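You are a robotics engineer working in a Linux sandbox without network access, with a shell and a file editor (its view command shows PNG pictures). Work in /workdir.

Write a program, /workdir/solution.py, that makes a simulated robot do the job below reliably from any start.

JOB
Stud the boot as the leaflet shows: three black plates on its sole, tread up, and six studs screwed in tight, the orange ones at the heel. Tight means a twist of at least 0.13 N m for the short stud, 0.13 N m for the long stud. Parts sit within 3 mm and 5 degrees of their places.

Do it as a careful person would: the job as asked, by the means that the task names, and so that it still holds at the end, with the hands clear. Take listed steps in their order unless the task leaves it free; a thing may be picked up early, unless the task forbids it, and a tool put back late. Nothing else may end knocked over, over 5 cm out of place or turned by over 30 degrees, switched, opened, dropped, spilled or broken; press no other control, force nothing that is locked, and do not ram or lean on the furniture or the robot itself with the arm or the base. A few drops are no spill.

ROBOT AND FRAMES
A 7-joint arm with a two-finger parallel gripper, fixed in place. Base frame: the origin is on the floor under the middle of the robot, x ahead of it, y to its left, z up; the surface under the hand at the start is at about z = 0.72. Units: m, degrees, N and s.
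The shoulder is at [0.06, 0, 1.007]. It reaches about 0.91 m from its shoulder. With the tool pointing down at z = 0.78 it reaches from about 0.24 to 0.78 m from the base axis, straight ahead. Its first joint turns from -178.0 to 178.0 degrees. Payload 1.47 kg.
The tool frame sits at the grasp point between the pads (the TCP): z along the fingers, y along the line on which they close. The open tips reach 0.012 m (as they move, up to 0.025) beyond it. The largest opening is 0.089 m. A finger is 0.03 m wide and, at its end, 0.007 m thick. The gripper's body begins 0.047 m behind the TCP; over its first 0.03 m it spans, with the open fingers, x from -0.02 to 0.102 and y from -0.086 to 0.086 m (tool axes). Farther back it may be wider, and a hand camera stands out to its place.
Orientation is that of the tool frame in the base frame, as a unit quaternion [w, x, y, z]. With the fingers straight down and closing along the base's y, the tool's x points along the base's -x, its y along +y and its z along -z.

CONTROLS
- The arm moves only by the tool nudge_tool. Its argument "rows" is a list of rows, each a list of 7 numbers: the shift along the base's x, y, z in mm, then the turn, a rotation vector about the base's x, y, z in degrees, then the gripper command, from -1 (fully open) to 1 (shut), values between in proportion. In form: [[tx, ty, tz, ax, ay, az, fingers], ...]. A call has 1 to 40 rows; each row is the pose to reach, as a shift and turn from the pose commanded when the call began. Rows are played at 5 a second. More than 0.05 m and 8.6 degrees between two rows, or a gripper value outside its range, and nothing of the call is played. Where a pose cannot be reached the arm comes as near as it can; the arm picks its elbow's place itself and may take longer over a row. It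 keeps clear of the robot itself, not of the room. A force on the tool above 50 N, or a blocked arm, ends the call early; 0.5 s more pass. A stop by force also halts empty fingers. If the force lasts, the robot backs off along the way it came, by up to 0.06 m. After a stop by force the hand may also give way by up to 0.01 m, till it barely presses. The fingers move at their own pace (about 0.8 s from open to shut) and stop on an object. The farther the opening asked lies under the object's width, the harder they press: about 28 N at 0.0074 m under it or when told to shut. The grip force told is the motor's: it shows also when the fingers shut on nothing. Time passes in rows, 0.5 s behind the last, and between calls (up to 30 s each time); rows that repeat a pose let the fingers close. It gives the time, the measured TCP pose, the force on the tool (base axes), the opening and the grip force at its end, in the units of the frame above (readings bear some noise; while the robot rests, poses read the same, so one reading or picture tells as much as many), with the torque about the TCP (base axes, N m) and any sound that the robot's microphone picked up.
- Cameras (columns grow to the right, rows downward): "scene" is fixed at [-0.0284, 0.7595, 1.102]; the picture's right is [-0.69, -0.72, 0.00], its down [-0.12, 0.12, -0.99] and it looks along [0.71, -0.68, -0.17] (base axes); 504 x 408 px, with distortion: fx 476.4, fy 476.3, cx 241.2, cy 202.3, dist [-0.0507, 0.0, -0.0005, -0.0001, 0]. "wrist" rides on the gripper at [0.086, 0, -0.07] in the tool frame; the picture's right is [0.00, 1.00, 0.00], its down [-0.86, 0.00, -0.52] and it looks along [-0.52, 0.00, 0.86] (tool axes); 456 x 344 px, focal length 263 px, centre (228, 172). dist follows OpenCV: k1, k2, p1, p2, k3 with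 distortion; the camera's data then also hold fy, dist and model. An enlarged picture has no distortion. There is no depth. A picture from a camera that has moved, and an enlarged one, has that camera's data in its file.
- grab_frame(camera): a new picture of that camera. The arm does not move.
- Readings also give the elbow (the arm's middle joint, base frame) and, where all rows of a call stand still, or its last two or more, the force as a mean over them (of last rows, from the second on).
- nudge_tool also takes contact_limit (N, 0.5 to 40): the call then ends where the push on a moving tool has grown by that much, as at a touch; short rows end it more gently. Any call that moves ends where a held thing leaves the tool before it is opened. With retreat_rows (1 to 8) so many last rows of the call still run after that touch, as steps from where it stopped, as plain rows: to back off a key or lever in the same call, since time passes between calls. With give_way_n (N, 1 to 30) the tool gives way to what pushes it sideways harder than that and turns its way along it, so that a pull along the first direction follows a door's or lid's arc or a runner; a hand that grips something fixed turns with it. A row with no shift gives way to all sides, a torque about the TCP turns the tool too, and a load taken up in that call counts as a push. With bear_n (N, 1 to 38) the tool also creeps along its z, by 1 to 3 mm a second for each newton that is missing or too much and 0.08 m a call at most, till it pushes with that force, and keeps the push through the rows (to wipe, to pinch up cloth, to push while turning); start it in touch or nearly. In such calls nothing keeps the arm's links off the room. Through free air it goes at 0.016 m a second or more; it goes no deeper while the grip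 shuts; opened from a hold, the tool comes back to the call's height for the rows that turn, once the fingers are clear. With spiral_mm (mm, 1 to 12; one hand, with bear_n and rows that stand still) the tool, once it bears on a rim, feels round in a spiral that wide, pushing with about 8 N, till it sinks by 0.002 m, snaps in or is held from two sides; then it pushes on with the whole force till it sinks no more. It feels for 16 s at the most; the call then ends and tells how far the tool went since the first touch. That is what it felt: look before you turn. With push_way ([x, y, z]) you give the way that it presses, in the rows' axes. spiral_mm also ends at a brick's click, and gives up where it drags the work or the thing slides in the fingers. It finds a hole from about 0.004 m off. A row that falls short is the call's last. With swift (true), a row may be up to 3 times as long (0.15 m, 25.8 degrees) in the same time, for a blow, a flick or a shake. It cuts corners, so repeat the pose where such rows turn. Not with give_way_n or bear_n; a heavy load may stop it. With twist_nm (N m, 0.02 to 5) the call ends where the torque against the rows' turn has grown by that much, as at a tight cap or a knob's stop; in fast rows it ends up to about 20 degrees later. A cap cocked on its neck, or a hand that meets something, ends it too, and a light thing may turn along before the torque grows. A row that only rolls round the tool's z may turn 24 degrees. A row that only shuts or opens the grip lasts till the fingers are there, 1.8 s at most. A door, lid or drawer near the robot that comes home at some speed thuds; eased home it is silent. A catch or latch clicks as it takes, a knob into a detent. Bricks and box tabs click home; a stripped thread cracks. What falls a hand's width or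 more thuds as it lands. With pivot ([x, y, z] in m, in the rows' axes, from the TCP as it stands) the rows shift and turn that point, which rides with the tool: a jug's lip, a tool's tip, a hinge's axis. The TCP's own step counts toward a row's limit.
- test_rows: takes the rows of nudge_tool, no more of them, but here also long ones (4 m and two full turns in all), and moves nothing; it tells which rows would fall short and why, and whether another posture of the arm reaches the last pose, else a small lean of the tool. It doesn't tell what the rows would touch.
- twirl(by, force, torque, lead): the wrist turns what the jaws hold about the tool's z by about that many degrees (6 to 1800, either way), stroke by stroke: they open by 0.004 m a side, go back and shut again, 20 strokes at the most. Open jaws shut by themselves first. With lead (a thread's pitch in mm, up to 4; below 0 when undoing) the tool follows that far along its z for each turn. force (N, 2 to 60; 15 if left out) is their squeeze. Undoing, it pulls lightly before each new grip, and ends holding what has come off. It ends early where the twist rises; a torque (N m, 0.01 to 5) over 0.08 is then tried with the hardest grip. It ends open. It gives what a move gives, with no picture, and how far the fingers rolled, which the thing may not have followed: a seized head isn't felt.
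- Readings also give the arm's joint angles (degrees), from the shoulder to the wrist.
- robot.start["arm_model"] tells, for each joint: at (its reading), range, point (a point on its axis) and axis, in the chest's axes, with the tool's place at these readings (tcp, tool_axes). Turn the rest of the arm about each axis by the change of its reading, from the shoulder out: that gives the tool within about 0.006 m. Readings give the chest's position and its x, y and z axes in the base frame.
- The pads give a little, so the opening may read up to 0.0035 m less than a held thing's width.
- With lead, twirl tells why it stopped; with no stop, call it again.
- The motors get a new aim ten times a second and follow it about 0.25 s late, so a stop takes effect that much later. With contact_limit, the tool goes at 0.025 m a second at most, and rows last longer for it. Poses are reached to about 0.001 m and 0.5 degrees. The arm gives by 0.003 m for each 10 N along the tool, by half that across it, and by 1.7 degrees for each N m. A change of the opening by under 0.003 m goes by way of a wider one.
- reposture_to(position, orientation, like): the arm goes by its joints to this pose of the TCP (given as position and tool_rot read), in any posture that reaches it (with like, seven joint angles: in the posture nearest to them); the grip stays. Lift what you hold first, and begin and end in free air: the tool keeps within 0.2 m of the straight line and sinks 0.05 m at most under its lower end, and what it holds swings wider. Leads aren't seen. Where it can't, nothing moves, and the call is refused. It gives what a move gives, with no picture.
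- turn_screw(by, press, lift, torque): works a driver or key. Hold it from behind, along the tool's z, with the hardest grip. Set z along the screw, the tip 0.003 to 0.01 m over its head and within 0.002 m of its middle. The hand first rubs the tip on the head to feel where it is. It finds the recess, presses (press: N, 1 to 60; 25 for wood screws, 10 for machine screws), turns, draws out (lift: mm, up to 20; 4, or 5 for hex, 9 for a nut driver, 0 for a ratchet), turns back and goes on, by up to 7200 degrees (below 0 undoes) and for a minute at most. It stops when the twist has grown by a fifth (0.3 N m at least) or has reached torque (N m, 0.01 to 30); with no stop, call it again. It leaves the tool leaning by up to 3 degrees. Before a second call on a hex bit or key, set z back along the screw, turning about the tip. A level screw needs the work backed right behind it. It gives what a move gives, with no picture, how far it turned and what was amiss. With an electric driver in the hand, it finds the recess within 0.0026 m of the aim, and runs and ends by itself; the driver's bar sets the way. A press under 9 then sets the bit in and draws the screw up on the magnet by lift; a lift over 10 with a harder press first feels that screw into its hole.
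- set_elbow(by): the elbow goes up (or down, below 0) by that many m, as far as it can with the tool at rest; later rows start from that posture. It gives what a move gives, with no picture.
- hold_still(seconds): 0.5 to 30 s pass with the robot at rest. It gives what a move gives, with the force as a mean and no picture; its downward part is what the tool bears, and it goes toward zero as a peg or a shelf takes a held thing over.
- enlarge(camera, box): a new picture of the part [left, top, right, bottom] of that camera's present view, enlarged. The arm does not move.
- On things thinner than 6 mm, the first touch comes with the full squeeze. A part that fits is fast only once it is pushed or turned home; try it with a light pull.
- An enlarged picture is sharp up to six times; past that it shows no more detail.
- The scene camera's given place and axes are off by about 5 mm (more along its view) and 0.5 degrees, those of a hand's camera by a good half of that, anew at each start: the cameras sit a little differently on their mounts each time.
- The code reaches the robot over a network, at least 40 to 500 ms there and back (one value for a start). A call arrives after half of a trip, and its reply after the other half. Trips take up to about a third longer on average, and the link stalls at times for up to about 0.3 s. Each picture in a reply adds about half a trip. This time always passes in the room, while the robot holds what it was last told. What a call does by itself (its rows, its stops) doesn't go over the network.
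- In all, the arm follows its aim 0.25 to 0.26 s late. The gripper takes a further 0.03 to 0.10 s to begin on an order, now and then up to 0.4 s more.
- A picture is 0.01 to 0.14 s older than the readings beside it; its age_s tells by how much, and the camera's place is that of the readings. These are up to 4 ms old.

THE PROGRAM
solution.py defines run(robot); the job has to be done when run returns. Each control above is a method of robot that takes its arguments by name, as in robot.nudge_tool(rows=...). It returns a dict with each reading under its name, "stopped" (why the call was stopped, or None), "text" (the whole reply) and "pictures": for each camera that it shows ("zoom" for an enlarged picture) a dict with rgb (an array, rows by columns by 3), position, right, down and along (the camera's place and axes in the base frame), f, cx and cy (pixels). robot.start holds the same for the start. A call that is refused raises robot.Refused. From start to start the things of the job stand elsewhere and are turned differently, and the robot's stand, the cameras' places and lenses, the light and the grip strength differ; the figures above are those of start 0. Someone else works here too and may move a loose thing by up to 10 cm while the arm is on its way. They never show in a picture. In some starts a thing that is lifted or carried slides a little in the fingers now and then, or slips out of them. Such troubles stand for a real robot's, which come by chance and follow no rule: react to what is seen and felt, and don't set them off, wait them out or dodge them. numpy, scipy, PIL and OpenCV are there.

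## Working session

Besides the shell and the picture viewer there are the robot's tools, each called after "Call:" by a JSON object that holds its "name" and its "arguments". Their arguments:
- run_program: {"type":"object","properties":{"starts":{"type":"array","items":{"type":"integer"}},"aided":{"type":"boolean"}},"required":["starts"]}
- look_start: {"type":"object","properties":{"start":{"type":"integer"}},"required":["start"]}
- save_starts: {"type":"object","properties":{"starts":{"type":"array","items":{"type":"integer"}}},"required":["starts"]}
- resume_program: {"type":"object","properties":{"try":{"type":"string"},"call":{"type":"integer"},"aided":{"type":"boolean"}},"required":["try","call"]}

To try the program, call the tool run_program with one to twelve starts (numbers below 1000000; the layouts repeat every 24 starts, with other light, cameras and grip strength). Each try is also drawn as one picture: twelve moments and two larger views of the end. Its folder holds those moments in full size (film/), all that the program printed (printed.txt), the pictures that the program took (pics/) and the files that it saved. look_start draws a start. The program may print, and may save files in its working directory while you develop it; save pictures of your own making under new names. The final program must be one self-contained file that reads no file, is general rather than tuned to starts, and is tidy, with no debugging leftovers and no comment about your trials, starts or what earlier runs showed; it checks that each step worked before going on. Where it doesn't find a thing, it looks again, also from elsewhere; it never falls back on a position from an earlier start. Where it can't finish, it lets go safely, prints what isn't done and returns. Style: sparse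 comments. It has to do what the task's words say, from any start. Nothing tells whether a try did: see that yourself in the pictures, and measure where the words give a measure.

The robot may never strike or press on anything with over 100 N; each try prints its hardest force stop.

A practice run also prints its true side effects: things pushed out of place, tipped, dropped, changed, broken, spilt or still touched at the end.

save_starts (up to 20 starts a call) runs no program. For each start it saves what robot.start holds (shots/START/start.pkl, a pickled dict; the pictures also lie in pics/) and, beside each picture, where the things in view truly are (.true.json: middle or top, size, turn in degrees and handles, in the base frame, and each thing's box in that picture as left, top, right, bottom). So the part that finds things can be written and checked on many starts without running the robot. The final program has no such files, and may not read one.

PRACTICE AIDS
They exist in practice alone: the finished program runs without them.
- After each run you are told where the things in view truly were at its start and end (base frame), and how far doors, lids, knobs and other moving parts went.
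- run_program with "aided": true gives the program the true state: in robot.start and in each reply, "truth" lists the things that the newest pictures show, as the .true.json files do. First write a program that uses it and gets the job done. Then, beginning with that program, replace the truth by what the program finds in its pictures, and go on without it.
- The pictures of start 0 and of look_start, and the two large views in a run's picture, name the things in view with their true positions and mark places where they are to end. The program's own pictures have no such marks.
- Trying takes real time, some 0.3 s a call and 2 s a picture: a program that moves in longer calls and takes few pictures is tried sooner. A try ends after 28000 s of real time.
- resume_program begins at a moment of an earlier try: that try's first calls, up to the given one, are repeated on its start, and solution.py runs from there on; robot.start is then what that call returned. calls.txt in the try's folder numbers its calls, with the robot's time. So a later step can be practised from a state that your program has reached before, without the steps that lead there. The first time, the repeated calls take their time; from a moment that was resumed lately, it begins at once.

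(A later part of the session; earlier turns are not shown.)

```bash
cd /workdir; cp dev/solution_v6_final.py solution.py; cat dev/build.py; cat src/a_common.py src/b_view.py src/c_shapes.py src/d_fit.py
```

```text
import glob,sys,re
final='final' in sys.argv
parts=[open(f).read().rstrip('\n') for f in sorted(glob.glob('/workdir/src/[a-y]_*.py'))]
s='\n\n\n'.join(parts)+'\n'
if final: s=''.join(l for l in s.splitlines(True) if not l.rstrip().endswith('# DEV'))
else:
    s+='\n\n'+open('/workdir/src/z_dev.py').read()
    for f in sys.argv[1:]: s+='\n\n'+open(f).read()
open('/workdir/solution.py','w').write(s); compile(s,'s','exec'); print(len(s.splitlines()),'lines')
"""Studs the boot: heel, ball and toe plate, then the long and the short studs."""
import contextlib
import functools
import itertools
from dataclasses import dataclass

import cv2
import numpy as np
from scipy.ndimage import median_filter
from scipy.optimize import least_squares
from scipy.spatial.transform import Rotation

MM = 0.001
X, Y, Z = np.eye(3)
FULL_OPEN = 0.089

# The workstation in the boot's frame: y toward the heel, z up from the table.
TABLE_Z = 0.72
MAT, RISER, BLOCK_TOP, SOLE, PLATE_TOP, RING = 0.011, 0.021, 0.023, 0.177, 0.185, 0.1839
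BOARD = np.array([0.145, 0.34])
HOLES = np.array([[x, y, BLOCK_TOP] for x in (-0.05, 0.012, 0.074) for y in (-0.272, -0.21)])
SOCKETS = np.array([[mid + side * half, y, RING] for mid, half, y in (
    (-0.0002, 0.0215, 0.1022), (-0.0002, 0.02405, -0.0181), (-0.0026, 0.028, -0.0685)) for side in (-1, 1)])

SHANK, SHANK_R, HEX_HEIGHT, HEX_FLAT, RIB = 0.006, 0.003, 0.009, 0.0085, 0.002


class Failed(Exception):
    """A step that did not work. The weight tells how little a new attempt promises."""

    def __init__(self, what, weight=1):
        super().__init__(what)
        self.weight = weight


def unit(v):
    v = np.asarray(v, float)
    return v / np.maximum(np.linalg.norm(v, axis=-1, keepdims=True), 1e-12)


def turn(degrees):
    return Rotation.from_rotvec(np.array(degrees, float), degrees=True).as_matrix()


def turn_of(R):
    return Rotation.from_matrix(np.array(R)).as_rotvec(degrees=True)


def heading(degrees):
    a = np.radians(degrees)
    return np.stack([np.cos(a), np.sin(a), 0 * a], -1)


def bearing(v):
    return np.degrees(np.arctan2(v[..., 1], v[..., 0]))


def angle(a, b):
    return np.degrees(np.arccos(np.clip(unit(a) @ unit(b), -1, 1)))


def wrap(degrees):
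    return (degrees + 180) % 360 - 180


def hand(yaw, lean=0.0):
    """Tool axes: the camera's side faces `yaw`, and the fingers lean that way from straight down."""
    return turn(np.multiply.outer(yaw, Z)) @ turn(np.multiply.outer(lean, -Y)) @ np.diag([1.0, -1.0, -1.0])


@dataclass(eq=False)
class Pose:
    """A position and axes, or a stack of them."""

    p: np.ndarray
    R: np.ndarray

    def __matmul__(self, other):
        if isinstance(other, Pose):
            return Pose(self @ other.p, self.R @ other.R)
        return self.p + (self.R @ np.asarray(other)[..., None])[..., 0]

    def __getitem__(self, index):
        return Pose(self.p[index], self.R[index])

    def inv(self):
        back = np.swapaxes(self.R, -1, -2)
        return Pose(-(back @ self.p[..., None])[..., 0], back)

    def shifted(self, by):
        p = self.p + by
        return Pose(p, np.broadcast_to(self.R, p.shape + (3,)))

    def turned(self, degrees, about=None):
        Q, about = turn(degrees), self.p if about is None else about
        return Pose(about + Q @ (self.p - about), Q @ self.R)

    def gap(self, other):
        """Distance and angle to another pose."""
        return np.linalg.norm(other.p - self.p), np.linalg.norm(turn_of(other.R @ self.R.T))


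def stacked(poses):
    return Pose(np.array([pose.p for pose in poses]), np.array([pose.R for pose in poses]))


def tip_reach(width):
    """How far the fingertips stand beyond the TCP at this opening."""
    return np.sqrt(0.055 ** 2 - (width / 2 - 0.009035) ** 2) - 0.03004


def hand_boxes(width, play=0.0):
    """The hand as boxes (low, high corner) in the tool frame, fingertips first. Fingers sweep `play` outward."""
    y, tip = width / 2 + play, tip_reach(width)
    paired = [((-0.016, width / 2, tip - 0.041), (0.016, y + 0.007, tip)),
              ((-0.009, y + 0.007, tip - 0.042), (0.009, y + 0.013, tip - 0.009)),
              ((-0.015, y + 0.003, tip - 0.066), (0.015, y + 0.021, tip - 0.040)),
              ((-0.007, y + 0.015, tip - 0.072), (0.007, y + 0.034, tip - 0.050)),
              ((-0.007, 0.045, -0.085), (0.007, 0.057 + 0.67 * y, tip - 0.062))]
    boxes = [box for lo, hi in paired
             for box in ((lo, hi), ((lo[0], -hi[1], lo[2]), (hi[0], -lo[1], hi[2])))]
    boxes += [((-0.026, -0.051, -0.08), (0.026, 0.051, -0.047)),
              ((-0.037, -0.051, -0.16), (0.037, 0.051, -0.08)),
              ((-0.045, -0.048, -0.29), (0.045, 0.048, -0.16)),
              ((-0.059, -0.018, -0.122), (-0.034, 0.018, -0.083)),
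              ((0.072, -0.017, -0.104), (0.11, 0.017, -0.066)),
              ((0.035, -0.006, -0.13), (0.075, 0.006, -0.092))]
    return np.array(boxes)


def corners(box):
    return np.array(list(itertools.product(*np.transpose(box))))


class View:
    """A picture of the wrist camera. `eye` is the camera's pose in the tool frame."""

    def __init__(self, picture, tool, width, eye):
        self.rgb = picture["rgb"].astype(np.float32)
        self.size = np.array(self.rgb.shape[1::-1])
        self.f, self.centre = picture["f"], np.array([picture["cx"], picture["cy"]]) - 0.5
        self.tool, self.camera = tool, tool @ eye
        self.hidden = np.zeros(self.rgb.shape[:2], np.uint8)
        self.hide(tool, hand_boxes(width)[:8])
        self.field = None

    def hide(self, frame, boxes):
        for box in boxes:
            outline = cv2.convexHull(self.pixel(frame @ corners(box)).round().astype(np.int32))
            cv2.fillConvexPoly(self.hidden, outline, 1)

    def pixel(self, points):
        d = (np.asarray(points) - self.camera.p) @ self.camera.R
        return self.centre + self.f * d[..., :2] / np.maximum(d[..., 2:], 0.01)

    def on_level(self, pixels, z):
        xy = (np.asarray(pixels, float) - self.centre) / self.f
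        ray = np.concatenate([xy, np.ones_like(xy[..., :1])], -1) @ self.camera.R.T
        return self.camera.p + ray * (z - self.camera.p[2]) / ray[..., 2:]

    def scale(self, point):
        """Pixels per metre at a point."""
        return self.f / ((point - self.camera.p) @ self.camera.R[:, 2])

    def sample(self, image, pixels):
        flat = np.asarray(pixels, np.float32).reshape(-1, pixels.shape[-2], 2)
        out = cv2.remap(image, flat, None, cv2.INTER_LINEAR, borderMode=cv2.BORDER_REPLICATE)
        return out.reshape(pixels.shape[:-1] + image.shape[2:])

    def shows(self, pixels):
        inside = ((pixels > 1) & (pixels < self.size - 2)).all(-1)
        u, v = np.moveaxis(np.clip(pixels, 0, self.size - 1).astype(int), -1, 0)
        return inside & (self.hidden[v, u] == 0)

    def plan(self, middle, half, step, axes=np.eye(3)):
        """The level through `middle` seen from straight above: colours, points and where it shows."""
        xs, ys = (np.arange(-round(h / step), round(h / step) + 1) * step for h in np.broadcast_to(half, 2))
        points = middle + np.stack(np.meshgrid(xs, ys, [0.0], indexing="ij"), -1)[:, :, 0] @ axes.T
        pixels = self.pixel(points)
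        return self.sample(self.rgb, pixels), points, self.shows(pixels)

    def edges(self):
        """Edge direction as a doubled angle; its length nears 1 at a crisp edge and stays low in soft shadows."""
        if self.field is None:
            image = cv2.GaussianBlur(np.log(self.rgb + 25), (0, 0), 0.8)
            gx, gy = (cv2.Sobel(image, cv2.CV_32F, *d, scale=1 / 8) for d in ((1, 0), (0, 1)))
            xx, yy, xy = (gx * gx).mean(2), (gy * gy).mean(2), (gx * gy).mean(2)
            power = xx + yy + 1e-12
            smooth = (gx * cv2.GaussianBlur(gx, (0, 0), 2.0) + gy * cv2.GaussianBlur(gy, (0, 0), 2.0)).mean(2)
            crisp = np.clip(2.2 * (1 - smooth / power), 0, 1)
            floor = max(6 * np.median(power), 1e-4)
            self.field = np.dstack([xx - yy, 2 * xy]) * (crisp / (power + floor))[..., None]
        return self.field


def blueness(rgb):
    return (rgb[..., 2] - rgb[..., 0]) / (rgb[..., 2] + rgb[..., 0] + 10)


def find_board(view):
    """The blue board's pose (either end may be the heel's) and whether all of it shows."""
    below = np.append(view.camera.p[:2], TABLE_Z + MAT)
    rgb, points, shows = view.plan(below, 0.7, 0.003)
    mask = cv2.morphologyEx(((blueness(rgb) > 0.02) & shows).astype(np.uint8), cv2.MORPH_OPEN, np.ones((3, 3)))
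    _, labels, stats, _ = cv2.connectedComponentsWithStats(mask)
    best = None
    for k in np.nonzero(stats[1:, 4] * 0.003 ** 2 > 0.02)[0] + 1:
        middle, sides, yaw = cv2.minAreaRect(points[labels == k][:, :2].astype(np.float32))
        misfit = np.abs(np.sort(sides) - 2 * BOARD + 0.008).max()
        if best is None or misfit < best[0]:
            best = misfit, Pose(np.append(middle, TABLE_Z), turn((yaw + 90 * (sides[0] > sides[1])) * Z))
    return (None, False) if best is None else (best[1], best[0] < 0.025)


def ring_match(view, middle, half, step):
    """How well each point of a level matches the brass rim of a socket."""
    pad = round(0.008 / step)
    rgb, points, shows = view.plan(middle, np.add(half, pad * step), step)
    hue = (rgb[..., 1] - rgb[..., 2]) / (np.abs(rgb[..., 0] - rgb[..., 2]) + 10)
    brown = blueness(rgb) < -0.3
    hue = np.clip(hue - np.median(hue[brown] if brown.any() else hue), 0, 0.14) * (blueness(rgb) < -0.15)
    radius = np.hypot(*np.mgrid[-pad:pad + 1, -pad:pad + 1]) * step
    rim = np.clip((0.0058 - radius) / 0.0004 + 0.5, 0, 1) * np.clip((radius - 0.0032) / 0.0004 + 0.5, 0, 1)
    match = cv2.matchTemplate(hue.astype(np.float32), rim.astype(np.float32), cv2.TM_CCOEFF_NORMED)
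    whole = cv2.erode(shows.astype(np.uint8), (radius < 0.007).astype(np.uint8))[pad:-pad, pad:-pad]
    return np.nan_to_num(match) * whole, points[pad:-pad, pad:-pad]


def find_ring(view, near, within=0.008):
    """The middle of a socket's rim on the level of `near`, or None."""
    step = 0.0002
    match, points = ring_match(view, near, within, step)
    i, j = np.unravel_index(match.argmax(), match.shape)
    if match[i, j] < 0.55 or not (0 < i < len(match) - 1 and 0 < j < len(match) - 1):
        return None
    lines = match[i - 1:i + 2, j], match[i, j - 1:j + 2]
    if min(map(min, lines)) <= 0:
        return None
    return points[i, j] + step * np.array([(a - c) / (2 * (a + c - 2 * b) - 1e-9) for a, b, c in lines] + [0])


def find_boot(view, board):
    """The boot's frame from the pattern of its sockets, or None."""
    step = 0.0005
    match, _ = ring_match(view, board.p + RING * Z, 0.15, step)
    match = cv2.dilate(match, np.ones((5, 5)))
    shifts = np.stack(np.mgrid[-60:61, -60:61], -1).reshape(-1, 1, 2)
    best = 0.45, None
    for yaw in np.add.outer([0, 180], np.arange(-5, 5.1, 0.5)).ravel():
        R = turn(yaw * Z) @ board.R
        cells = shifts + np.round((SOCKETS @ R.T)[:, :2] / step).astype(int) + len(match) // 2
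        score = match[cells[..., 0], cells[..., 1]].mean(1)
        if score.max() > best[0]:
            best = score.max(), Pose(board.p + np.append(shifts[score.argmax(), 0] * step, 0), R)
    return best[1]


def calibrate(views, eye, boot):
    """Fits the camera's pose on the hand and the boot's frame to the sockets in several views."""
    sightings = []
    for view in views:
        rings = [(k, find_ring(view, socket, 0.009)) for k, socket in enumerate(boot @ SOCKETS)]
        rings = [(k, view.pixel(ring)) for k, ring in rings if ring is not None]
        if len(rings) >= 3:
            sightings.append((view, *map(np.array, zip(*rings))))
    if len(sightings) < 4:
        raise Failed("the sockets show in too few views")

    def mounted(x):
        return eye @ Pose(x[:3] * MM, turn(x[3:6]))

    def frame(x):
        return Pose(boot.p + x[6:9] * MM, turn(x[9] * Z) @ boot.R)

    def residuals(x):
        out = [x[:3] / 3, x[3:6] / 0.3, x[10:] / 0.15]
        for (view, which, pixels), wobble in zip(sightings, x[10:].reshape(-1, 3)):
            view.camera = view.tool.shifted(wobble * MM) @ mounted(x)
            error = view.pixel(frame(x) @ SOCKETS[which]) - pixels
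            out.append(error.ravel() / view.scale(frame(x) @ (RING * Z)) / 0.0001)
        return np.concatenate(out)

    fit = least_squares(residuals, np.zeros(10 + 3 * len(sightings)), loss="soft_l1", f_scale=2)
    if np.median(np.abs(fit.fun[6:])) > 3:
        raise Failed("the views of the sockets do not agree")
    log("calibration", fit.x[:10].round(2), np.median(np.abs(fit.fun[6:])).round(2), np.abs(fit.x[10:]).max().round(2))  # DEV
    return mounted(fit.x), frame(fit.x)


def circle(radius, z, middle=(0.0, 0.0), span=(0, 360), spacing=0.0012):
    """Points on an arc about the z axis, and the steps between them."""
    n = max(3, round(radius * np.radians(span[1] - span[0]) / spacing))
    a = np.radians(span[0] + (np.arange(n) + 0.5) / n * (span[1] - span[0]))
    points = np.stack([middle[0] + radius * np.cos(a), middle[1] + radius * np.sin(a), np.full(n, z)], 1)
    return points, np.stack([-np.sin(a), np.cos(a), 0 * a], 1) * radius * (a[1] - a[0])


def line(start, end, spacing=0.0012):
    along = np.subtract(end, start)
    n = max(2, round(np.linalg.norm(along) / spacing))
    return start + np.outer((np.arange(n) + 0.5) / n, along), np.tile(along / n, (n, 1))


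def joined(curves):
    return tuple(np.concatenate(part) for part in zip(*curves))


class Shape:
    """A part's model. Subclasses give its edges, its solid and the ways it can rest."""

    DEPTHS = np.array([0.8, 1.6, 2.6, 4, 6, 8.5, 11.5, 15, 19]) * MM

    def outline(self, view, pose):
        """The edges that a camera sees: points (own frame), pixels, normals in the picture, lengths (m)."""
        eye = pose.inv() @ view.camera.p
        points, steps = self.edges(eye)
        behind = self.solid(points[:, None] + unit(eye - points)[:, None] * self.DEPTHS[:, None]).any(1)
        points, steps = points[~behind], steps[~behind]
        pixels = view.pixel(pose @ points)
        along = view.pixel(pose @ (points + steps)) - pixels
        return points, pixels, unit(along[:, ::-1] * [-1, 1]), np.linalg.norm(along, axis=1) / view.scale(pose.p)

    def resting(self, xy, R, level):
        """The pose with these axes whose middle is over xy and whose lowest point is on a level."""
        shift = np.append(np.asarray(xy)[:2] - (R @ self.middle)[:2], level - (self.hull @ R[2]).min())
        return Pose(shift, R)

    def twins(self, pose):
        """The poses in which the part looks the same."""
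        return [Pose(pose.p, pose.R @ turn(a * Z)) for a in range(0, 360, self.symmetry)]

    def like(self, pose, other):
        return min(self.twins(pose), key=lambda twin: twin.gap(other)[1])


class Stud(Shape):
    """Origin in the middle of the hexagon's underside, z toward the dome, x across flats."""

    symmetry = 60

    def __init__(self, name, top, tip_radius, orange, lying, tilts):
        self.name, self.top, self.orange, self.lying, self.tilts = name, top, orange, lying, (0, lying, *tilts, 180)
        self.middle = np.array([0, 0, (top - SHANK) / 2])
        self.cones = ((-SHANK + 0.0005, SHANK_R, 0, SHANK_R), (HEX_HEIGHT, 0.0081, top - 0.0006, tip_radius))
        corner = [HEX_FLAT / np.cos(np.pi / 6) * heading(30 + 60 * k) for k in range(7)]
        sides = [line(a + up * Z, b + up * Z) for a, b in zip(corner, corner[1:]) for up in (0, HEX_HEIGHT)]
        sides += [line(a, a + HEX_HEIGHT * Z) for a in corner[:6]]
        rims = [circle(r, z) for z0, r0, z1, r1 in self.cones for z, r in ((z0, r0), (z1, r1))]
        self.fixed = joined(sides + rims)
        ends = [circle(SHANK_R - 0.0005, -SHANK)[0], circle(tip_radius - 0.001, top)[0]]
        self.hull = np.concatenate([self.fixed[0], *ends, corner, corner + HEX_HEIGHT * Z])
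        self.flats = np.array([heading(60 * k) for k in range(3)])

    def edges(self, eye):
        curves = [self.fixed]
        for z0, r0, z1, r1 in self.cones:
            cosine = (r0 + (eye[2] - z0) * (r1 - r0) / (z1 - z0)) / (np.hypot(*eye[:2]) + 1e-9)
            for side in (-1, 1) if abs(cosine) < 1 else ():
                out = heading(bearing(eye) + side * np.degrees(np.arccos(cosine)))
                curves.append(line(r0 * out + z0 * Z, r1 * out + z1 * Z))
        return joined(curves)

    def solid(self, points, skin=0.0001):
        z, radius = points[..., 2], np.hypot(points[..., 0], points[..., 1])
        inside = (np.abs(points @ self.flats.T).max(-1) < HEX_FLAT - skin) & (z > skin) & (z < HEX_HEIGHT - skin)
        for z0, r0, z1, r1 in self.cones:
            inside |= (z > z0 + skin) & (z < z1 - skin) & (radius < r0 + (z - z0) * (r1 - r0) / (z1 - z0) - skin)
        return inside

    def rests(self, propped):
        """Groups of axes in which the stud can lie, freely or propped: each group is one tilt at all headings."""
        return [[turn(yaw * Z) @ turn(tilt * Y) for yaw in np.arange(0, 360 if 0 < tilt < 180 else 60, 7.5)]
                for tilt in (range(15, 180, 15) if propped else self.tilts)]


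class Slab(Shape):
    """A flat part with holes. Origin in the middle of its underside; `radii` round its -y and +y corners."""

    lying = 0

    def __init__(self, name, size, radii, holes, hole_radius):
        self.name, self.radii, self.hole_radius = name, radii, hole_radius
        self.symmetry = 180 if radii[0] == radii[1] else 360
        self.half, self.top = np.array(size[:2]) / 2, size[2]
        self.place = holes.mean(0) * [1, 1, 0]
        self.holes, self.middle = (holes - self.place)[:, :2], self.top / 2 * Z
        (x, y), curves = self.half, []
        for z in (0, self.top):
            for k, sign in enumerate(np.array([[1, 1], [-1, 1], [-1, -1], [1, -1]])):
                radius = radii[int(sign[1] > 0)]
                curves.append(circle(radius, z, sign * (self.half - radius), (90 * k, 90 * k + 90)))
            for side, radius in zip((-1, 1), radii):
                curves.append(line([radius - x, side * y, z], [x - radius, side * y, z], 0.002))
                curves.append(line([side * x, radii[0] - y, z], [side * x, y - radii[1], z], 0.002))
            curves += [circle(hole_radius, z, hole) for hole in self.holes]
        self.fixed = joined(curves)
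        self.hull = self.fixed[0]

    def edges(self, eye):
        return self.fixed

    def solid(self, points, skin=0.0001):
        radius = np.where(points[..., 1] > 0, self.radii[1], self.radii[0])
        beyond = np.maximum(np.abs(points[..., :2]) - self.half + radius[..., None], 0)
        to_hole = np.linalg.norm(points[..., None, :2] - self.holes, axis=-1).min(-1)
        return ((np.linalg.norm(beyond, axis=-1) < radius - skin) & (to_hole > self.hole_radius + skin)
                & (points[..., 2] > skin) & (points[..., 2] < self.top - skin))

    def rests(self, propped):
        tilts = [tilt * axis for tilt in (-36, -18, 18, 36) for axis in (X, Y)] + [-90 * X, 90 * X]
        return [[turn(yaw * Z) @ turn(tilt) for yaw in np.arange(0, self.symmetry, 4)]
                for tilt in (tilts if propped else [0 * X])]


PLATES = (Slab("heel plate", (0.067, 0.046, 0.008), (0.004, 0.018), SOCKETS[0:2], 0.00685),
          Slab("ball plate", (0.082, 0.038, 0.008), (0.009, 0.009), SOCKETS[2:4], 0.00685),
          Slab("toe plate", (0.092, 0.038, 0.008), (0.009, 0.009), SOCKETS[4:6], 0.00685))
BLOCK = Slab("block", (0.164, 0.101, BLOCK_TOP - MAT), (0.0005, 0.0005), HOLES, 0.00365)
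LONG = Stud("long stud", 0.0217, 0.0054, True, 103, (45,))
SHORT = Stud("short stud", 0.016, 0.006, False, 90, (45, 111))
STUDS = (LONG, SHORT)
EDGE_COST = 0.3


def doubled(normals):
    return np.stack([normals[..., 0] ** 2 - normals[..., 1] ** 2, 2 * normals[..., 0] * normals[..., 1]], -1)


def agreement(view, shape, pose):
    """How much of the model's outline (mm) lies on edges, net of a cost for all of it; and the share that does."""
    _, pixels, normals, lengths = shape.outline(view, pose)
    lengths = lengths * view.shows(pixels) / MM
    across = pixels[:, None] + normals[:, None] * np.array([-1, 0, 1])[:, None] * 0.0002 * view.scale(pose.p)
    match = (view.sample(view.edges(), across) * doubled(normals)[:, None]).sum(-1).max(1)
    return lengths @ (match - EDGE_COST), lengths @ match / max(lengths.sum(), 40)


class Sweep:
    """Scores a model at every shift on a level, from the edges of one picture."""

    BINS = 12

    def __init__(self, view, middle, within, size, step):
        self.view, self.middle, self.step, self.reach = view, middle, step, round(within / step)
        _, points, shows = view.plan(middle, within + size, step)
        field = cv2.GaussianBlur(view.edges(), (0, 0), max(0.5, 0.5 * step * view.scale(middle)))
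        field = view.sample(field, view.pixel(points))
        a = np.arange(self.BINS) * 2 * np.pi / self.BINS
        maps = [cv2.dilate(field @ np.float32([c, s]), np.ones((2, 2))) for c, s in zip(np.cos(a), np.sin(a))]
        maps = (np.array(maps) - EDGE_COST / 2) * shows
        self.count = len(shows)
        self.windows = np.lib.stride_tricks.sliding_window_view(maps, (2 * self.reach + 1,) * 2, (1, 2))

    def scores(self, shape, pose):
        _, pixels, normals, lengths = shape.outline(self.view, pose)
        cells = (self.view.on_level(pixels, self.middle[2]) - self.middle)[:, :2] / self.step
        cells = np.round(cells + 0.5).astype(int) + self.count // 2 - self.reach
        keep = ((cells >= 0) & (cells < self.windows.shape[1])).all(1)
        bins = np.round(np.arctan2(normals[:, 1], normals[:, 0]) / np.pi * self.BINS).astype(int) % self.BINS
        return np.tensordot(lengths[keep].astype(np.float32), self.windows[(bins[keep], *cells[keep].T)], 1)

    def best(self, shape, poses):
        found = []
        for pose in poses:
            scores = self.scores(shape, pose)
            cell = np.unravel_index(scores.argmax(), scores.shape)
            found.append((scores.max(), pose.shifted(np.append(np.subtract(cell, self.reach) * self.step, 0))))
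        return sorted(found, key=lambda f: -f[0])


def refine(view, shape, pose, axes, slack):
    """Draws the model onto the picture's edges. `slack` is the doubt in mm and degrees along and about `axes`."""
    start, x, scale = pose, np.zeros(6), view.scale(pose.p)
    for reach in (1.5, 1.0, 0.7, 0.5, 0.4):
        points, pixels, normals, lengths = shape.outline(view, pose)
        offsets = np.linspace(-1, 1, 25) * max(reach * MM * scale, 1.5)
        across = pixels[:, None] + normals[:, None] * offsets[:, None]
        match = (view.sample(view.edges(), across) * doubled(normals)[:, None]).sum(-1).clip(0)
        pull = match ** 4 * np.exp(-2 * np.linspace(-1, 1, 25) ** 2) + 1e-12
        error = pull @ offsets / pull.sum(1) / scale / MM
        weight = match.max(1) ** 2 * lengths / MM * view.shows(pixels) / (1 + (3 * error / reach) ** 2) / 0.6 ** 2
        world, middle = pose @ points, pose @ shape.middle
        moves = [a * MM + 0 * world for a in axes.T] + [np.radians(np.cross(a, world - middle)) for a in axes.T]
        J = np.stack([((view.pixel(world + m) - pixels) * normals).sum(1) for m in moves], 1) / scale / MM
        prior = 1 / np.square(slack)
        x += np.linalg.solve(J.T * weight @ J + np.diag(prior), J.T @ (weight * error) - prior * x)
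        pose = start.turned(axes @ x[3:], start @ shape.middle).shifted(axes @ x[:3] * MM)
    return pose


def find_in_hand(view, shape, expected, downs):
    """The pose of a held part, or None. It may have slid between the pads in one of the directions `downs`."""
    stud, middle, side = isinstance(shape, Stud), expected @ shape.middle, view.tool.R[:, 1]
    across = unit(np.cross(side, middle - view.camera.p))
    axes = np.stack([across, side, np.cross(across, side)], 1)
    rolled = [expected.turned(expected.R[:, 2] * roll) for roll in ((0, -30, -15, 15) if stud else (0,))]
    depth, spin = (0.05, 5) if stud else (2, 1)

    def score(pose):
        return agreement(view, shape, pose)[0]

    def best_of(tips, shifts, tip_slack):
        starts = [start.turned(side * tip, middle).shifted(across * shift * MM)
                  for start in rolled for tip in tips for shift in shifts]
        slack = [3, 0.3, depth, 0.7, tip_slack, spin]
        fit = max((refine(view, shape, start, axes, slack) for start in sorted(starts, key=score)[-3:]), key=score)
        return fit if stud else refine(view, shape, fit, axes, slack)

    square, tipped = best_of([0], np.arange(-6, 6.1, 0.5), 1.5), best_of(range(-24, 25, 8), range(-10, 11), 6)
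    pose = tipped if score(tipped) > 1.15 * score(square) + 3 else square
    if agreement(view, shape, pose)[1] < 0.5:
        return None
    if stud:
        # A stud is too small to show its distance: a clear shift is a slide downward, a slight one is sideways.
        seen = (pose @ shape.middle - middle) @ across
        way = max((down - side * (down @ side) for down in downs), key=lambda down: seen * down @ across)
        if abs(seen) < 0.0007 or np.sign(seen) * way @ across < 0.3:
            way = view.tool.R[:, 0]
        pose = pose.shifted(seen * (way / (way @ across) - across))
    return pose
```

```bash
cd /workdir; cat src/e_station.py src/f_plan.py
```

```text
NEAREST = 0.24


@dataclass(eq=False)
class Sighting:
    shape: Shape
    pose: Pose
    eye: np.ndarray = None
    share: float = 1.0

    @property
    def middle(self):
        return self.pose @ self.shape.middle

    @property
    def tilt(self):
        return angle(self.pose.R[:, 2], Z)

    def overlaps(self, other):
        return (self.shape in STUDS) == (other.shape in STUDS) and np.linalg.norm(self.middle - other.middle) < 0.012


def box_distance(points, boxes):
    """Signed distance from each point to each box."""
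    beyond = np.abs(points[..., None, :] - boxes.mean(1)) - np.diff(boxes, axis=1)[:, 0] / 2
    return np.linalg.norm(beyond.clip(0), axis=-1) + beyond.max(-1).clip(max=0)


class Station:
    """What stands on the table, as boxes in the boot's frame."""

    BOOT = np.array([((-0.052, -0.11, 0.025), (0.052, 0.066, SOLE)),
                     ((-0.042, 0, 0.025), (0.042, 0.127, SOLE)),
                     ((-0.034, 0, 0.025), (0.034, 0.139, SOLE)),
                     ((-0.022, 0, 0.025), (0.022, 0.146, SOLE)),
                     ((-0.042, -0.128, 0.115), (0.038, -0.11, SOLE)),
                     ((-0.03, -0.141, 0.125), (0.026, -0.128, SOLE)),
                     ((-0.059, 0.04, 0.025), (0.059, 0.066, SOLE + 0.002))])
    RINGS = SOCKETS[:, None] + np.array([(-0.006, -0.006, SOLE - RING), (0.006, 0.006, 0)])
    LAST = np.array([((-0.06, -0.126, 0), (0.06, 0.125, 0.025))])
    RISERS = np.array([((x - 0.013, y - 0.025, 0), (x + 0.013, y + 0.025, RISER))
                       for x, y in ((-0.075, 0.24), (0.005, 0.2445), (0.085, 0.238))])
    LEAFLET = np.array([((0.15 + 0.4 * low, 0.02, low), (0.4, 0.56, high))
                        for low, high in itertools.pairwise([0, 0.011, 0.022, *np.arange(0.04, 0.3, 0.04)])])
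    ROOM = np.array([((-0.4, -1.2, 0), (0.5, -0.465, 0.065)),
                     ((0.34, -1.2, 0), (0.6, 0.6, 1.2)),
                     ((0.17, -1.2, 0.6), (0.6, 0.6, 1.2))])
    OUT_OF_REACH = np.array([((0.035, -0.14, 0), (0.5, 0.19, 1.2)), ((0.1, 0, 0), (0.5, 0.6, 1.2))])

    def __init__(self, boot):
        self.boot, self.parts = boot, []
        self.block = boot @ Pose(BLOCK.place + MAT * Z, np.eye(3))

    def box_of(self, shape, pose):
        points = (self.boot.inv() @ pose) @ shape.hull
        return np.array([points.min(0), points.max(0)])

    def floors(self):
        return np.array([((-0.42, -1.2, -0.1), (0.5, 0.6, 0)), ((*-BOARD, 0), (*BOARD, MAT)),
                         self.box_of(BLOCK, self.block), *self.LAST, *self.RISERS])

    def obstacles(self, but=None):
        parts = [self.box_of(part.shape, part.pose) for part in self.parts if part is not but]
        fixed = self.floors(), self.BOOT, self.RINGS, self.LEAFLET, self.ROOM
        return np.concatenate([*fixed, np.reshape(parts, (-1, 2, 3))])

    def holes(self):
        return self.block @ np.c_[BLOCK.holes, np.full(6, BLOCK.top)]

    def seat(self, plate):
        return self.boot @ Pose(plate.place + SOLE * Z, np.eye(3))

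    def level(self, height):
        return self.boot.p[2] + height

    def height(self, shape, pose):
        """How far a part with this pose is off the ground."""
        return box_distance((self.boot.inv() @ pose) @ shape.hull, self.floors()).min()

    def bears(self, shape, pose, level):
        """Whether a part with this pose would rest on that level, and not in something or in the air."""
        if level > self.level(SOLE - 0.01):
            middle = (self.boot.inv() @ pose) @ shape.hull.mean(0)
            return box_distance(middle * [1, 1, 0] + SOLE * Z, self.BOOT).min() < MM
        if isinstance(shape, Stud) and abs(level - self.level(BLOCK_TOP - SHANK)) < MM:
            return pose.R[2, 2] > 0.95 and np.linalg.norm(self.holes() - pose.p, axis=1).min() < 0.003
        return -0.002 < self.height(shape, pose) < (0.001 if isinstance(shape, Stud) else RISER - MAT + MM)

    def levels(self, shape, near):
        if near[2] > self.level(SOLE - 0.05):
            return self.level(np.array([SOLE, PLATE_TOP]))
        return self.level(np.array([0, MAT, BLOCK_TOP, BLOCK_TOP - SHANK if isinstance(shape, Stud) else RISER]))


def colour_fits(view, shape, pose):
    """Plates are dark, long studs are orange and short ones are not."""
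    pixels = view.pixel(pose @ (shape.hull[shape.hull[:, 2] > 0] * [0.6, 0.6, 0.9]))
    rgb = view.sample(view.rgb, pixels)[view.shows(pixels)]
    if shape in PLATES:
        return (rgb.max(1) < 0.8 * np.percentile(view.rgb[::8, ::8].max(2), 80)).sum() > 0.4 * len(rgb)
    return shape.orange == ((rgb[:, 0] > 1.55 * rgb[:, 1] + 5).sum() > 0.4 * len(rgb))


def plain_side_shows(view, plate, pose):
    """Whether the face on top in this pose is in view and lacks the tread's ribs, which lie 8 mm apart."""
    rgb, _, shows = view.plan(pose @ (plate.top * Z), (0.007, 0.015), MM / 4, pose.R)
    light = np.log(rgb.mean(2) + 10)
    detail = cv2.GaussianBlur(light, (0, 0), 1) - cv2.GaussianBlur(light, (0, 0), 5)
    a, b = (half.mean(0) for half in np.array_split(detail, 2))
    ribs = np.sqrt(max((a[32:] * b[:-32] + b[32:] * a[:-32]).mean() / 2, 0))
    return shows.all() and angle(view.camera.p - pose.p, pose.R[:, 2]) < 65 and ribs < 0.006


def match_resting(view, station, shapes, sweep, earlier, propped):
    """The part that fits the picture best, lying freely or propped on something: its score and its sighting."""
    near, guesses, best = sweep.middle, [], (0, None)
    for shape in shapes:
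        groups = [[Pose(near - R @ shape.middle, R) for R in group] for group in shape.rests(propped)]
        found = sorted((match for group in groups for match in sweep.best(shape, group)[:2]), key=lambda f: -f[0])
        guesses += [(shape, pose) for _, pose in found if colour_fits(view, shape, pose)][:6 if propped else 4]
    for shape, guess in guesses:
        for level in station.levels(shape, near):
            pose = guess
            for tilt_slack in (6, 6, 2) if propped else (0.5,):
                height = (shape.resting(near, pose.R, level) @ shape.middle)[2]
                pose = shape.resting(view.on_level(view.pixel(pose @ shape.middle), height), pose.R, level)
                pose = refine(view, shape, pose, np.eye(3), [2, 2, 0.1, tilt_slack, tilt_slack, 6])
            score, share = agreement(view, shape, pose)
            on_edge = shape in PLATES and abs(pose.R[2, 2]) < 0.5
            clear = share > 0.55 + 0.05 * propped + 0.2 * on_edge and score > (30 if shape in STUDS else 100)
            if not clear or not station.bears(shape, pose, level):
                continue
            if earlier is not None and earlier.eye is not None:
                off_ray = np.cross(pose @ shape.middle - earlier.eye, unit(earlier.middle - earlier.eye))
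                score -= 3 * min(np.linalg.norm(off_ray) / MM, 6)
            if score > best[0]:
                best = score, Sighting(shape, pose, view.camera.p, share)
    return best


def match_earlier(view, earlier):
    """A plate fitted anew, somewhere along the line on which it was seen before: its score and its sighting."""
    shape, ray = earlier.shape, unit(earlier.middle - earlier.eye)

    def score(pose):
        return agreement(view, shape, pose)[0]

    poses = sorted((earlier.pose.shifted(ray * depth * MM) for depth in range(-14, 15)), key=score)[-4:]
    for _ in range(3):
        poses = [refine(view, shape, pose, np.eye(3), [2, 2, 2, 4, 4, 4]) for pose in poses]
    pose = max(poses, key=score)
    share = agreement(view, shape, pose)[1]
    return (score(pose), Sighting(shape, pose, view.camera.p, share)) if share > 0.6 and score(pose) > 70 else (0, None)


def identify(view, station, shapes, near, within, earlier=None):
    """The part that rests near a point, or None. An earlier sighting helps to tell on which level."""
    size = max(np.linalg.norm(shape.hull - shape.middle, axis=1).max() for shape in shapes)
    sweep = Sweep(view, near, within, 1.3 * size, 0.0005 if size < 0.02 else 0.001)
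    score, seen = match_resting(view, station, shapes, sweep, earlier, False)
    if not seen or seen.share < (0.7 if seen.shape in STUDS else 0.8):
        others = [match_resting(view, station, shapes, sweep, earlier, True)]
        if earlier and earlier.shape in PLATES:
            others.append(match_earlier(view, earlier))
        better, propped = max(others, key=lambda match: match[0])
        if better > 1.15 * score + 4:
            seen = propped
    if seen and seen.shape in PLATES:
        sides = seen.pose, seen.pose.turned(180 * seen.pose.R[:, 1], seen.middle)
        facing, away = sorted(sides, key=lambda pose: angle(view.camera.p - pose.p, pose.R[:, 2]))
        ray, rise = view.camera.p - seen.middle, np.clip(RIB - station.height(seen.shape, away), 0, RIB)
        on_ribs = away.shifted(rise * ray / ray[2]) if away.R[2, 2] < -0.99 else away
        seen.pose = on_ribs if plain_side_shows(view, seen.shape, facing) else facing
    return seen


def peaks(strength, points, apart, least):
    tops = np.argwhere((strength >= cv2.dilate(strength, np.ones((apart, apart)))) & (strength > least))
    return [points[i, j] for i, j in sorted(tops, key=lambda top: -strength[tuple(top)])]


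def open_ground(view, station, height):
    """A plan of the table in the boot's axes, and where nothing hides it."""
    view.hide(station.boot, station.BOOT + [[-0.004], [0.004]])
    rgb, points, shows = view.plan(view.on_level(view.centre, station.level(height)), 0.34, 0.002, station.boot.R)
    beyond = np.concatenate([station.LEAFLET[:1], station.ROOM[:2]])
    local = station.boot.inv() @ points
    return rgb, points, shows & (box_distance(local, beyond).min(-1) > 0) & (points[..., 0] > NEAREST)


def stud_spots(view, station):
    """Places that differ from their surroundings on all four sides."""
    rgb, points, shows = open_ground(view, station, MAT + 0.008)
    image = np.log(rgb + 25)
    differences = []
    for axis in (0, 1):
        around = median_filter(image, size=np.roll([11, 1, 1], axis))
        differences += [np.linalg.norm(image - np.roll(around, shift, axis), axis=2) for shift in (-13, 13)]
    odd = np.minimum(np.min(differences, 0), 0.5) * cv2.erode(shows.astype(np.uint8), np.ones((3, 3)))
    return peaks(cv2.GaussianBlur(odd.astype(np.float32), (0, 0), 2.5) * shows, points, 9, 0.1)


def plate_spots(view, station):
    """Places as wide as a plate that are darker than what lies round them."""
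    rgb, points, shows = open_ground(view, station, RISER + 0.004)
    shows &= box_distance(station.boot.inv() @ points, station.LAST)[..., 0] > 0.004
    light = np.log(rgb.max(2) + 10)
    around = cv2.morphologyEx(light, cv2.MORPH_CLOSE, cv2.getStructuringElement(cv2.MORPH_ELLIPSE, (29, 29)))
    return peaks(cv2.GaussianBlur((around - light).clip(max=1) * shows, (0, 0), 7) * shows, points, 21, 0.12)
class Chain:
    """The arm's kinematics, for one posture or a stack of them."""

    def __init__(self, start):
        model, chest = start["arm_model"], Pose(np.array(start["chest position"]), np.transpose(start["chest axes"]))
        self.at, self.limits = np.array(model["at"]), np.array(model["range"])
        self.points, self.axes = chest @ model["point"], unit(model["axis"]) @ chest.R.T
        self.tool = chest @ Pose(np.array(model["tcp"]), np.transpose(model["tool_axes"]))
        self.cross = np.cross(np.eye(3), self.axes[:, None])

    def forward(self, q):
        """The tool's pose, and a point on each joint's axis with its direction."""
        a = np.radians(q - self.at)[..., None, None]
        turns = np.eye(3) + np.sin(a) * self.cross + (1 - np.cos(a)) * (self.cross @ self.cross)
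        link, points, axes = Pose(np.zeros(3), np.eye(3)), [], []
        for Q, point, axis in zip(np.moveaxis(turns, -3, 0), self.points, self.axes):
            link = link @ Pose(point - Q @ point, Q)
            points.append(link @ point)
            axes.append(link.R @ axis)
        return link @ self.tool, np.stack(points, -2), np.stack(axes, -2)

    def converge(self, q, goal, steps, moving=1.0):
        """Damped least squares toward the goal; returns the posture and whether it got there."""
        for _ in range(steps):
            tool, points, axes = self.forward(q)
            error = np.concatenate([goal.p - tool.p, 0.3 * np.radians(turn_of(goal.R @ tool.inv().R))], -1)
            JT = np.concatenate([np.cross(axes, tool.p[..., None, :] - points), 0.3 * axes], -1) * np.c_[moving]
            gram = np.swapaxes(JT, -1, -2) @ JT + 1e-4 * np.eye(6)
            dq = np.degrees(JT @ np.linalg.solve(gram, error[..., None]))[..., 0]
            q = q + dq / np.maximum(1, np.abs(dq).max(-1, keepdims=True) / 20)
        return q, np.abs(error).max(-1) < 0.0005

    def postures(self, goals, swing=0):
        """For each goal the easiest posture with the elbow up and swung aside so far, and its strain."""
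        wrists = goals @ (-0.25 * Z)
        best, least = np.zeros((len(wrists), 7)), np.full(len(wrists), np.inf)
        for roll, bend in ((0, 80), (80, 60), (-80, 60), (0, -40)):
            q = np.tile([0.0, 10, swing, 90, roll, bend, 0], (len(wrists), 1))
            q[:, 0] = bearing(wrists - self.points[0])
            q[:, 6] = bearing((self.forward(q)[0].inv().R @ goals.R)[..., 0])
            q, there = self.converge(q, goals, 20, [1, 1, 0, 1, 1, 1, 1])
            q = wrap(q)
            strain = np.where(there, self.strain(q), np.inf)
            best[strain < least] = q[strain < least]
            least = np.minimum(strain, least)
        return best, least

    def strain(self, q):
        """Grows near a straight elbow, a straight wrist or a joint's end; infinite where the arm shouldn't be."""
        spare = np.minimum(q - self.limits[:, 0], self.limits[:, 1] - q).min(-1)
        room = np.stack([q[..., 3] - 34, np.abs(q[..., 5]) - 14, 140 - q[..., 5], 152 - q[..., 3], spare - 4], -1)
        strain = np.square((1 - room / 18).clip(0)).sum(-1) + 0.3 * (q[..., 5] < 0) + np.abs(q[..., 4]) / 300
        return np.where(room.min(-1) > 0, strain, np.inf)


def separation(frames, boxes, obstacles):
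    """For each frame, how far its boxes at least stay from the obstacles."""
    own = np.swapaxes(frames.R, 1, 2)
    fixed = np.broadcast_to(np.eye(3), own.shape)
    axes = np.concatenate([fixed, own, unit(np.cross(fixed[:, :, None], own[:, None]).reshape(-1, 9, 3))], 1)
    axes, local = axes.astype(np.float32), (axes @ frames.R).astype(np.float32)
    middles, halves = (np.float32(v.T) for v in (obstacles.mean(1), np.diff(obstacles, axis=1)[:, 0] / 2))
    offset, reach = axes @ middles - axes @ np.float32(frames.p[..., None]), np.abs(axes) @ halves
    least = np.full(len(axes), np.inf)
    for low, high in np.float32(boxes):
        gaps = np.abs(offset - local @ (high + low)[:, None] / 2) - reach - np.abs(local) @ (high - low)[:, None] / 2
        least = np.minimum(least, gaps.max(1).min(1))
    return least


@dataclass(eq=False)
class Approach:
    """A way in to a pose: the posture to start from, and the poses from there to the goal."""

    posture: np.ndarray
    standoff: Pose
    above: Pose
    goal: Pose

    def shifted(self, by):
        return Approach(self.posture, *(pose.shifted(by) for pose in (self.standoff, self.above, self.goal)))


class Planner:
    EXITS = ((0, 8, 0), (-6, 6, 0), (6, 6, 0), (0, 14, -14), (0, 18, 0), (-10, 18, -8), (10, 18, -8), (0, 32, -14))
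    INWARD = ((0, 40, -36), (-6, 40, -36), (6, 40, -36))

    def __init__(self, chain, station):
        self.chain, self.station, self.failed = chain, station, []

    def clearance(self, q, tools, boxes, obstacles):
        to_boot, points = self.station.boot.inv(), self.chain.forward(q)[1]
        forearm = points[:, 5, None] + np.linspace(0, 0.8, 6)[:, None] * (points[:, 3] - points[:, 5])[:, None]
        arm = box_distance(to_boot @ forearm, obstacles).min((1, 2)) - 0.06
        return np.minimum(arm, separation(to_boot @ tools, boxes, obstacles))

    def ranked(self, tools, costs, boxes, obstacles, margin, now, swing=0, most=150):
        """The reachable ones of these poses, best first, as (index, posture, cost)."""
        for pose in self.failed:
            alike = (np.linalg.norm(tools.p - pose.p, axis=1) < 0.015) & ((tools.R * pose.R).sum((1, 2)) > 2.9)
            costs = costs + 3 * alike
        order = np.argsort(costs)[:np.isfinite(costs).sum()]
        if len(order):
            order = order[separation(self.station.boot.inv() @ tools[order], boxes, obstacles) > margin][:most]
        if not len(order):
            return []
        q, strain = self.chain.postures(tools[order], swing)
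        far = np.abs(q - now).max(1)
        total = costs[order] + 2 * strain + far / 400 + np.clip(far / 3 - 1.5, 0, 1)
        total[self.clearance(q, tools[order], boxes, obstacles) <= margin] = np.inf
        return [(order[k], q[k], total[k]) for k in np.argsort(total) if np.isfinite(total[k])]

    def approach(self, goal, posture, boxes, obstacles, distance):
        """A clear, straight way down to the goal from free air, or None."""
        above, best = goal.shifted(0.012 * Z), (0.009, None)
        away = unit((goal.p - self.station.boot.p) * [1, 1, 0])
        for way in (Z, -goal.R[:, 2], Z + 0.5 * away, Z - 0.5 * heading(bearing(goal.p))):
            path = above.shifted(np.linspace(0, distance - 0.012, 6)[:, None] * unit(way))
            q, postures = posture, []
            for k in range(6):
                q, there = self.chain.converge(q, path[k], 4)
                postures.append(q)
            if there and np.isfinite(self.chain.strain(np.array(postures))).all():
                room = self.clearance(np.array(postures), path, boxes, obstacles)
                if room.min() > 0.0005 and room[-1] > best[0] + 0.001:
                    best = room[-1], Approach(q, path[-1], above, goal)
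                if best[0] > 0.015:
                    break
        return best[1]

    def route(self, start, end, boxes, laden):
        """Postures to pass through so that the arm clears everything on its way, or None.

        A part is carried, where possible, over ground from which it could be picked up again.
        """
        obstacles = self.station.obstacles()

        def room(q):
            return self.clearance(q, self.chain.forward(q)[0], boxes, obstacles)

        def clear(a, b):
            q = np.linspace(a, b, 3 + int(np.abs(b - a) @ [2, 2, 1, 1.5, 0.7, 0.7, 0.3] / 2))
            p = self.chain.forward(q)[0].p
            stray = np.linalg.norm(p - np.linspace(p[0], p[-1], len(p)), axis=1).max()
            gaps = room(q)
            from_ends = np.minimum(*(np.linalg.norm(p - p[k], axis=1) * 0.15 + gaps[k] - 0.003 for k in (0, -1)))
            return (stray < 0.17 and p[:, 2].min() > p[[0, -1], 2].min() - 0.04
                    and (gaps > np.minimum(from_ends, 0.02)).all())

        def exits(q, moves):
            near = q + np.array([[swing, -rise, 0, -fold, 0, 0, 0] for swing, rise, fold in moves])
            return [stop for stop, gap in zip(near, room(near)) if gap > 0.025 and clear(q, stop)]

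        def length(legs):
            p = self.chain.forward(np.linspace(legs[:-1], legs[1:], 9, axis=1).reshape(-1, 7))[0].p
            risky = box_distance(self.station.boot.inv() @ p[1:], self.station.OUT_OF_REACH).min(1) < 0
            return np.linalg.norm(np.diff(p, axis=0), axis=1) @ (1 + 4 * laden * risky) + 0.1 * len(legs)

        if clear(start, end):
            return [end]
        out, back = exits(start, self.EXITS + self.INWARD * laden), exits(end, self.EXITS)
        middles = [(start + end) / 2 - [0, rise, 0, 0, 0, 0, 0] for rise in (10, 20, 35, 50)]
        options = [[stop] for stop in out + back + middles] + [[a, b] for a in out for b in back]
        options += [[a, middle, b] for a in out[:3] for middle in middles[1:] for b in back[:3]]
        for legs in sorted(([start, *stops, end] for stops in options), key=length):
            if all(map(clear, legs, legs[1:])):
                return legs[1:]
        return None
```

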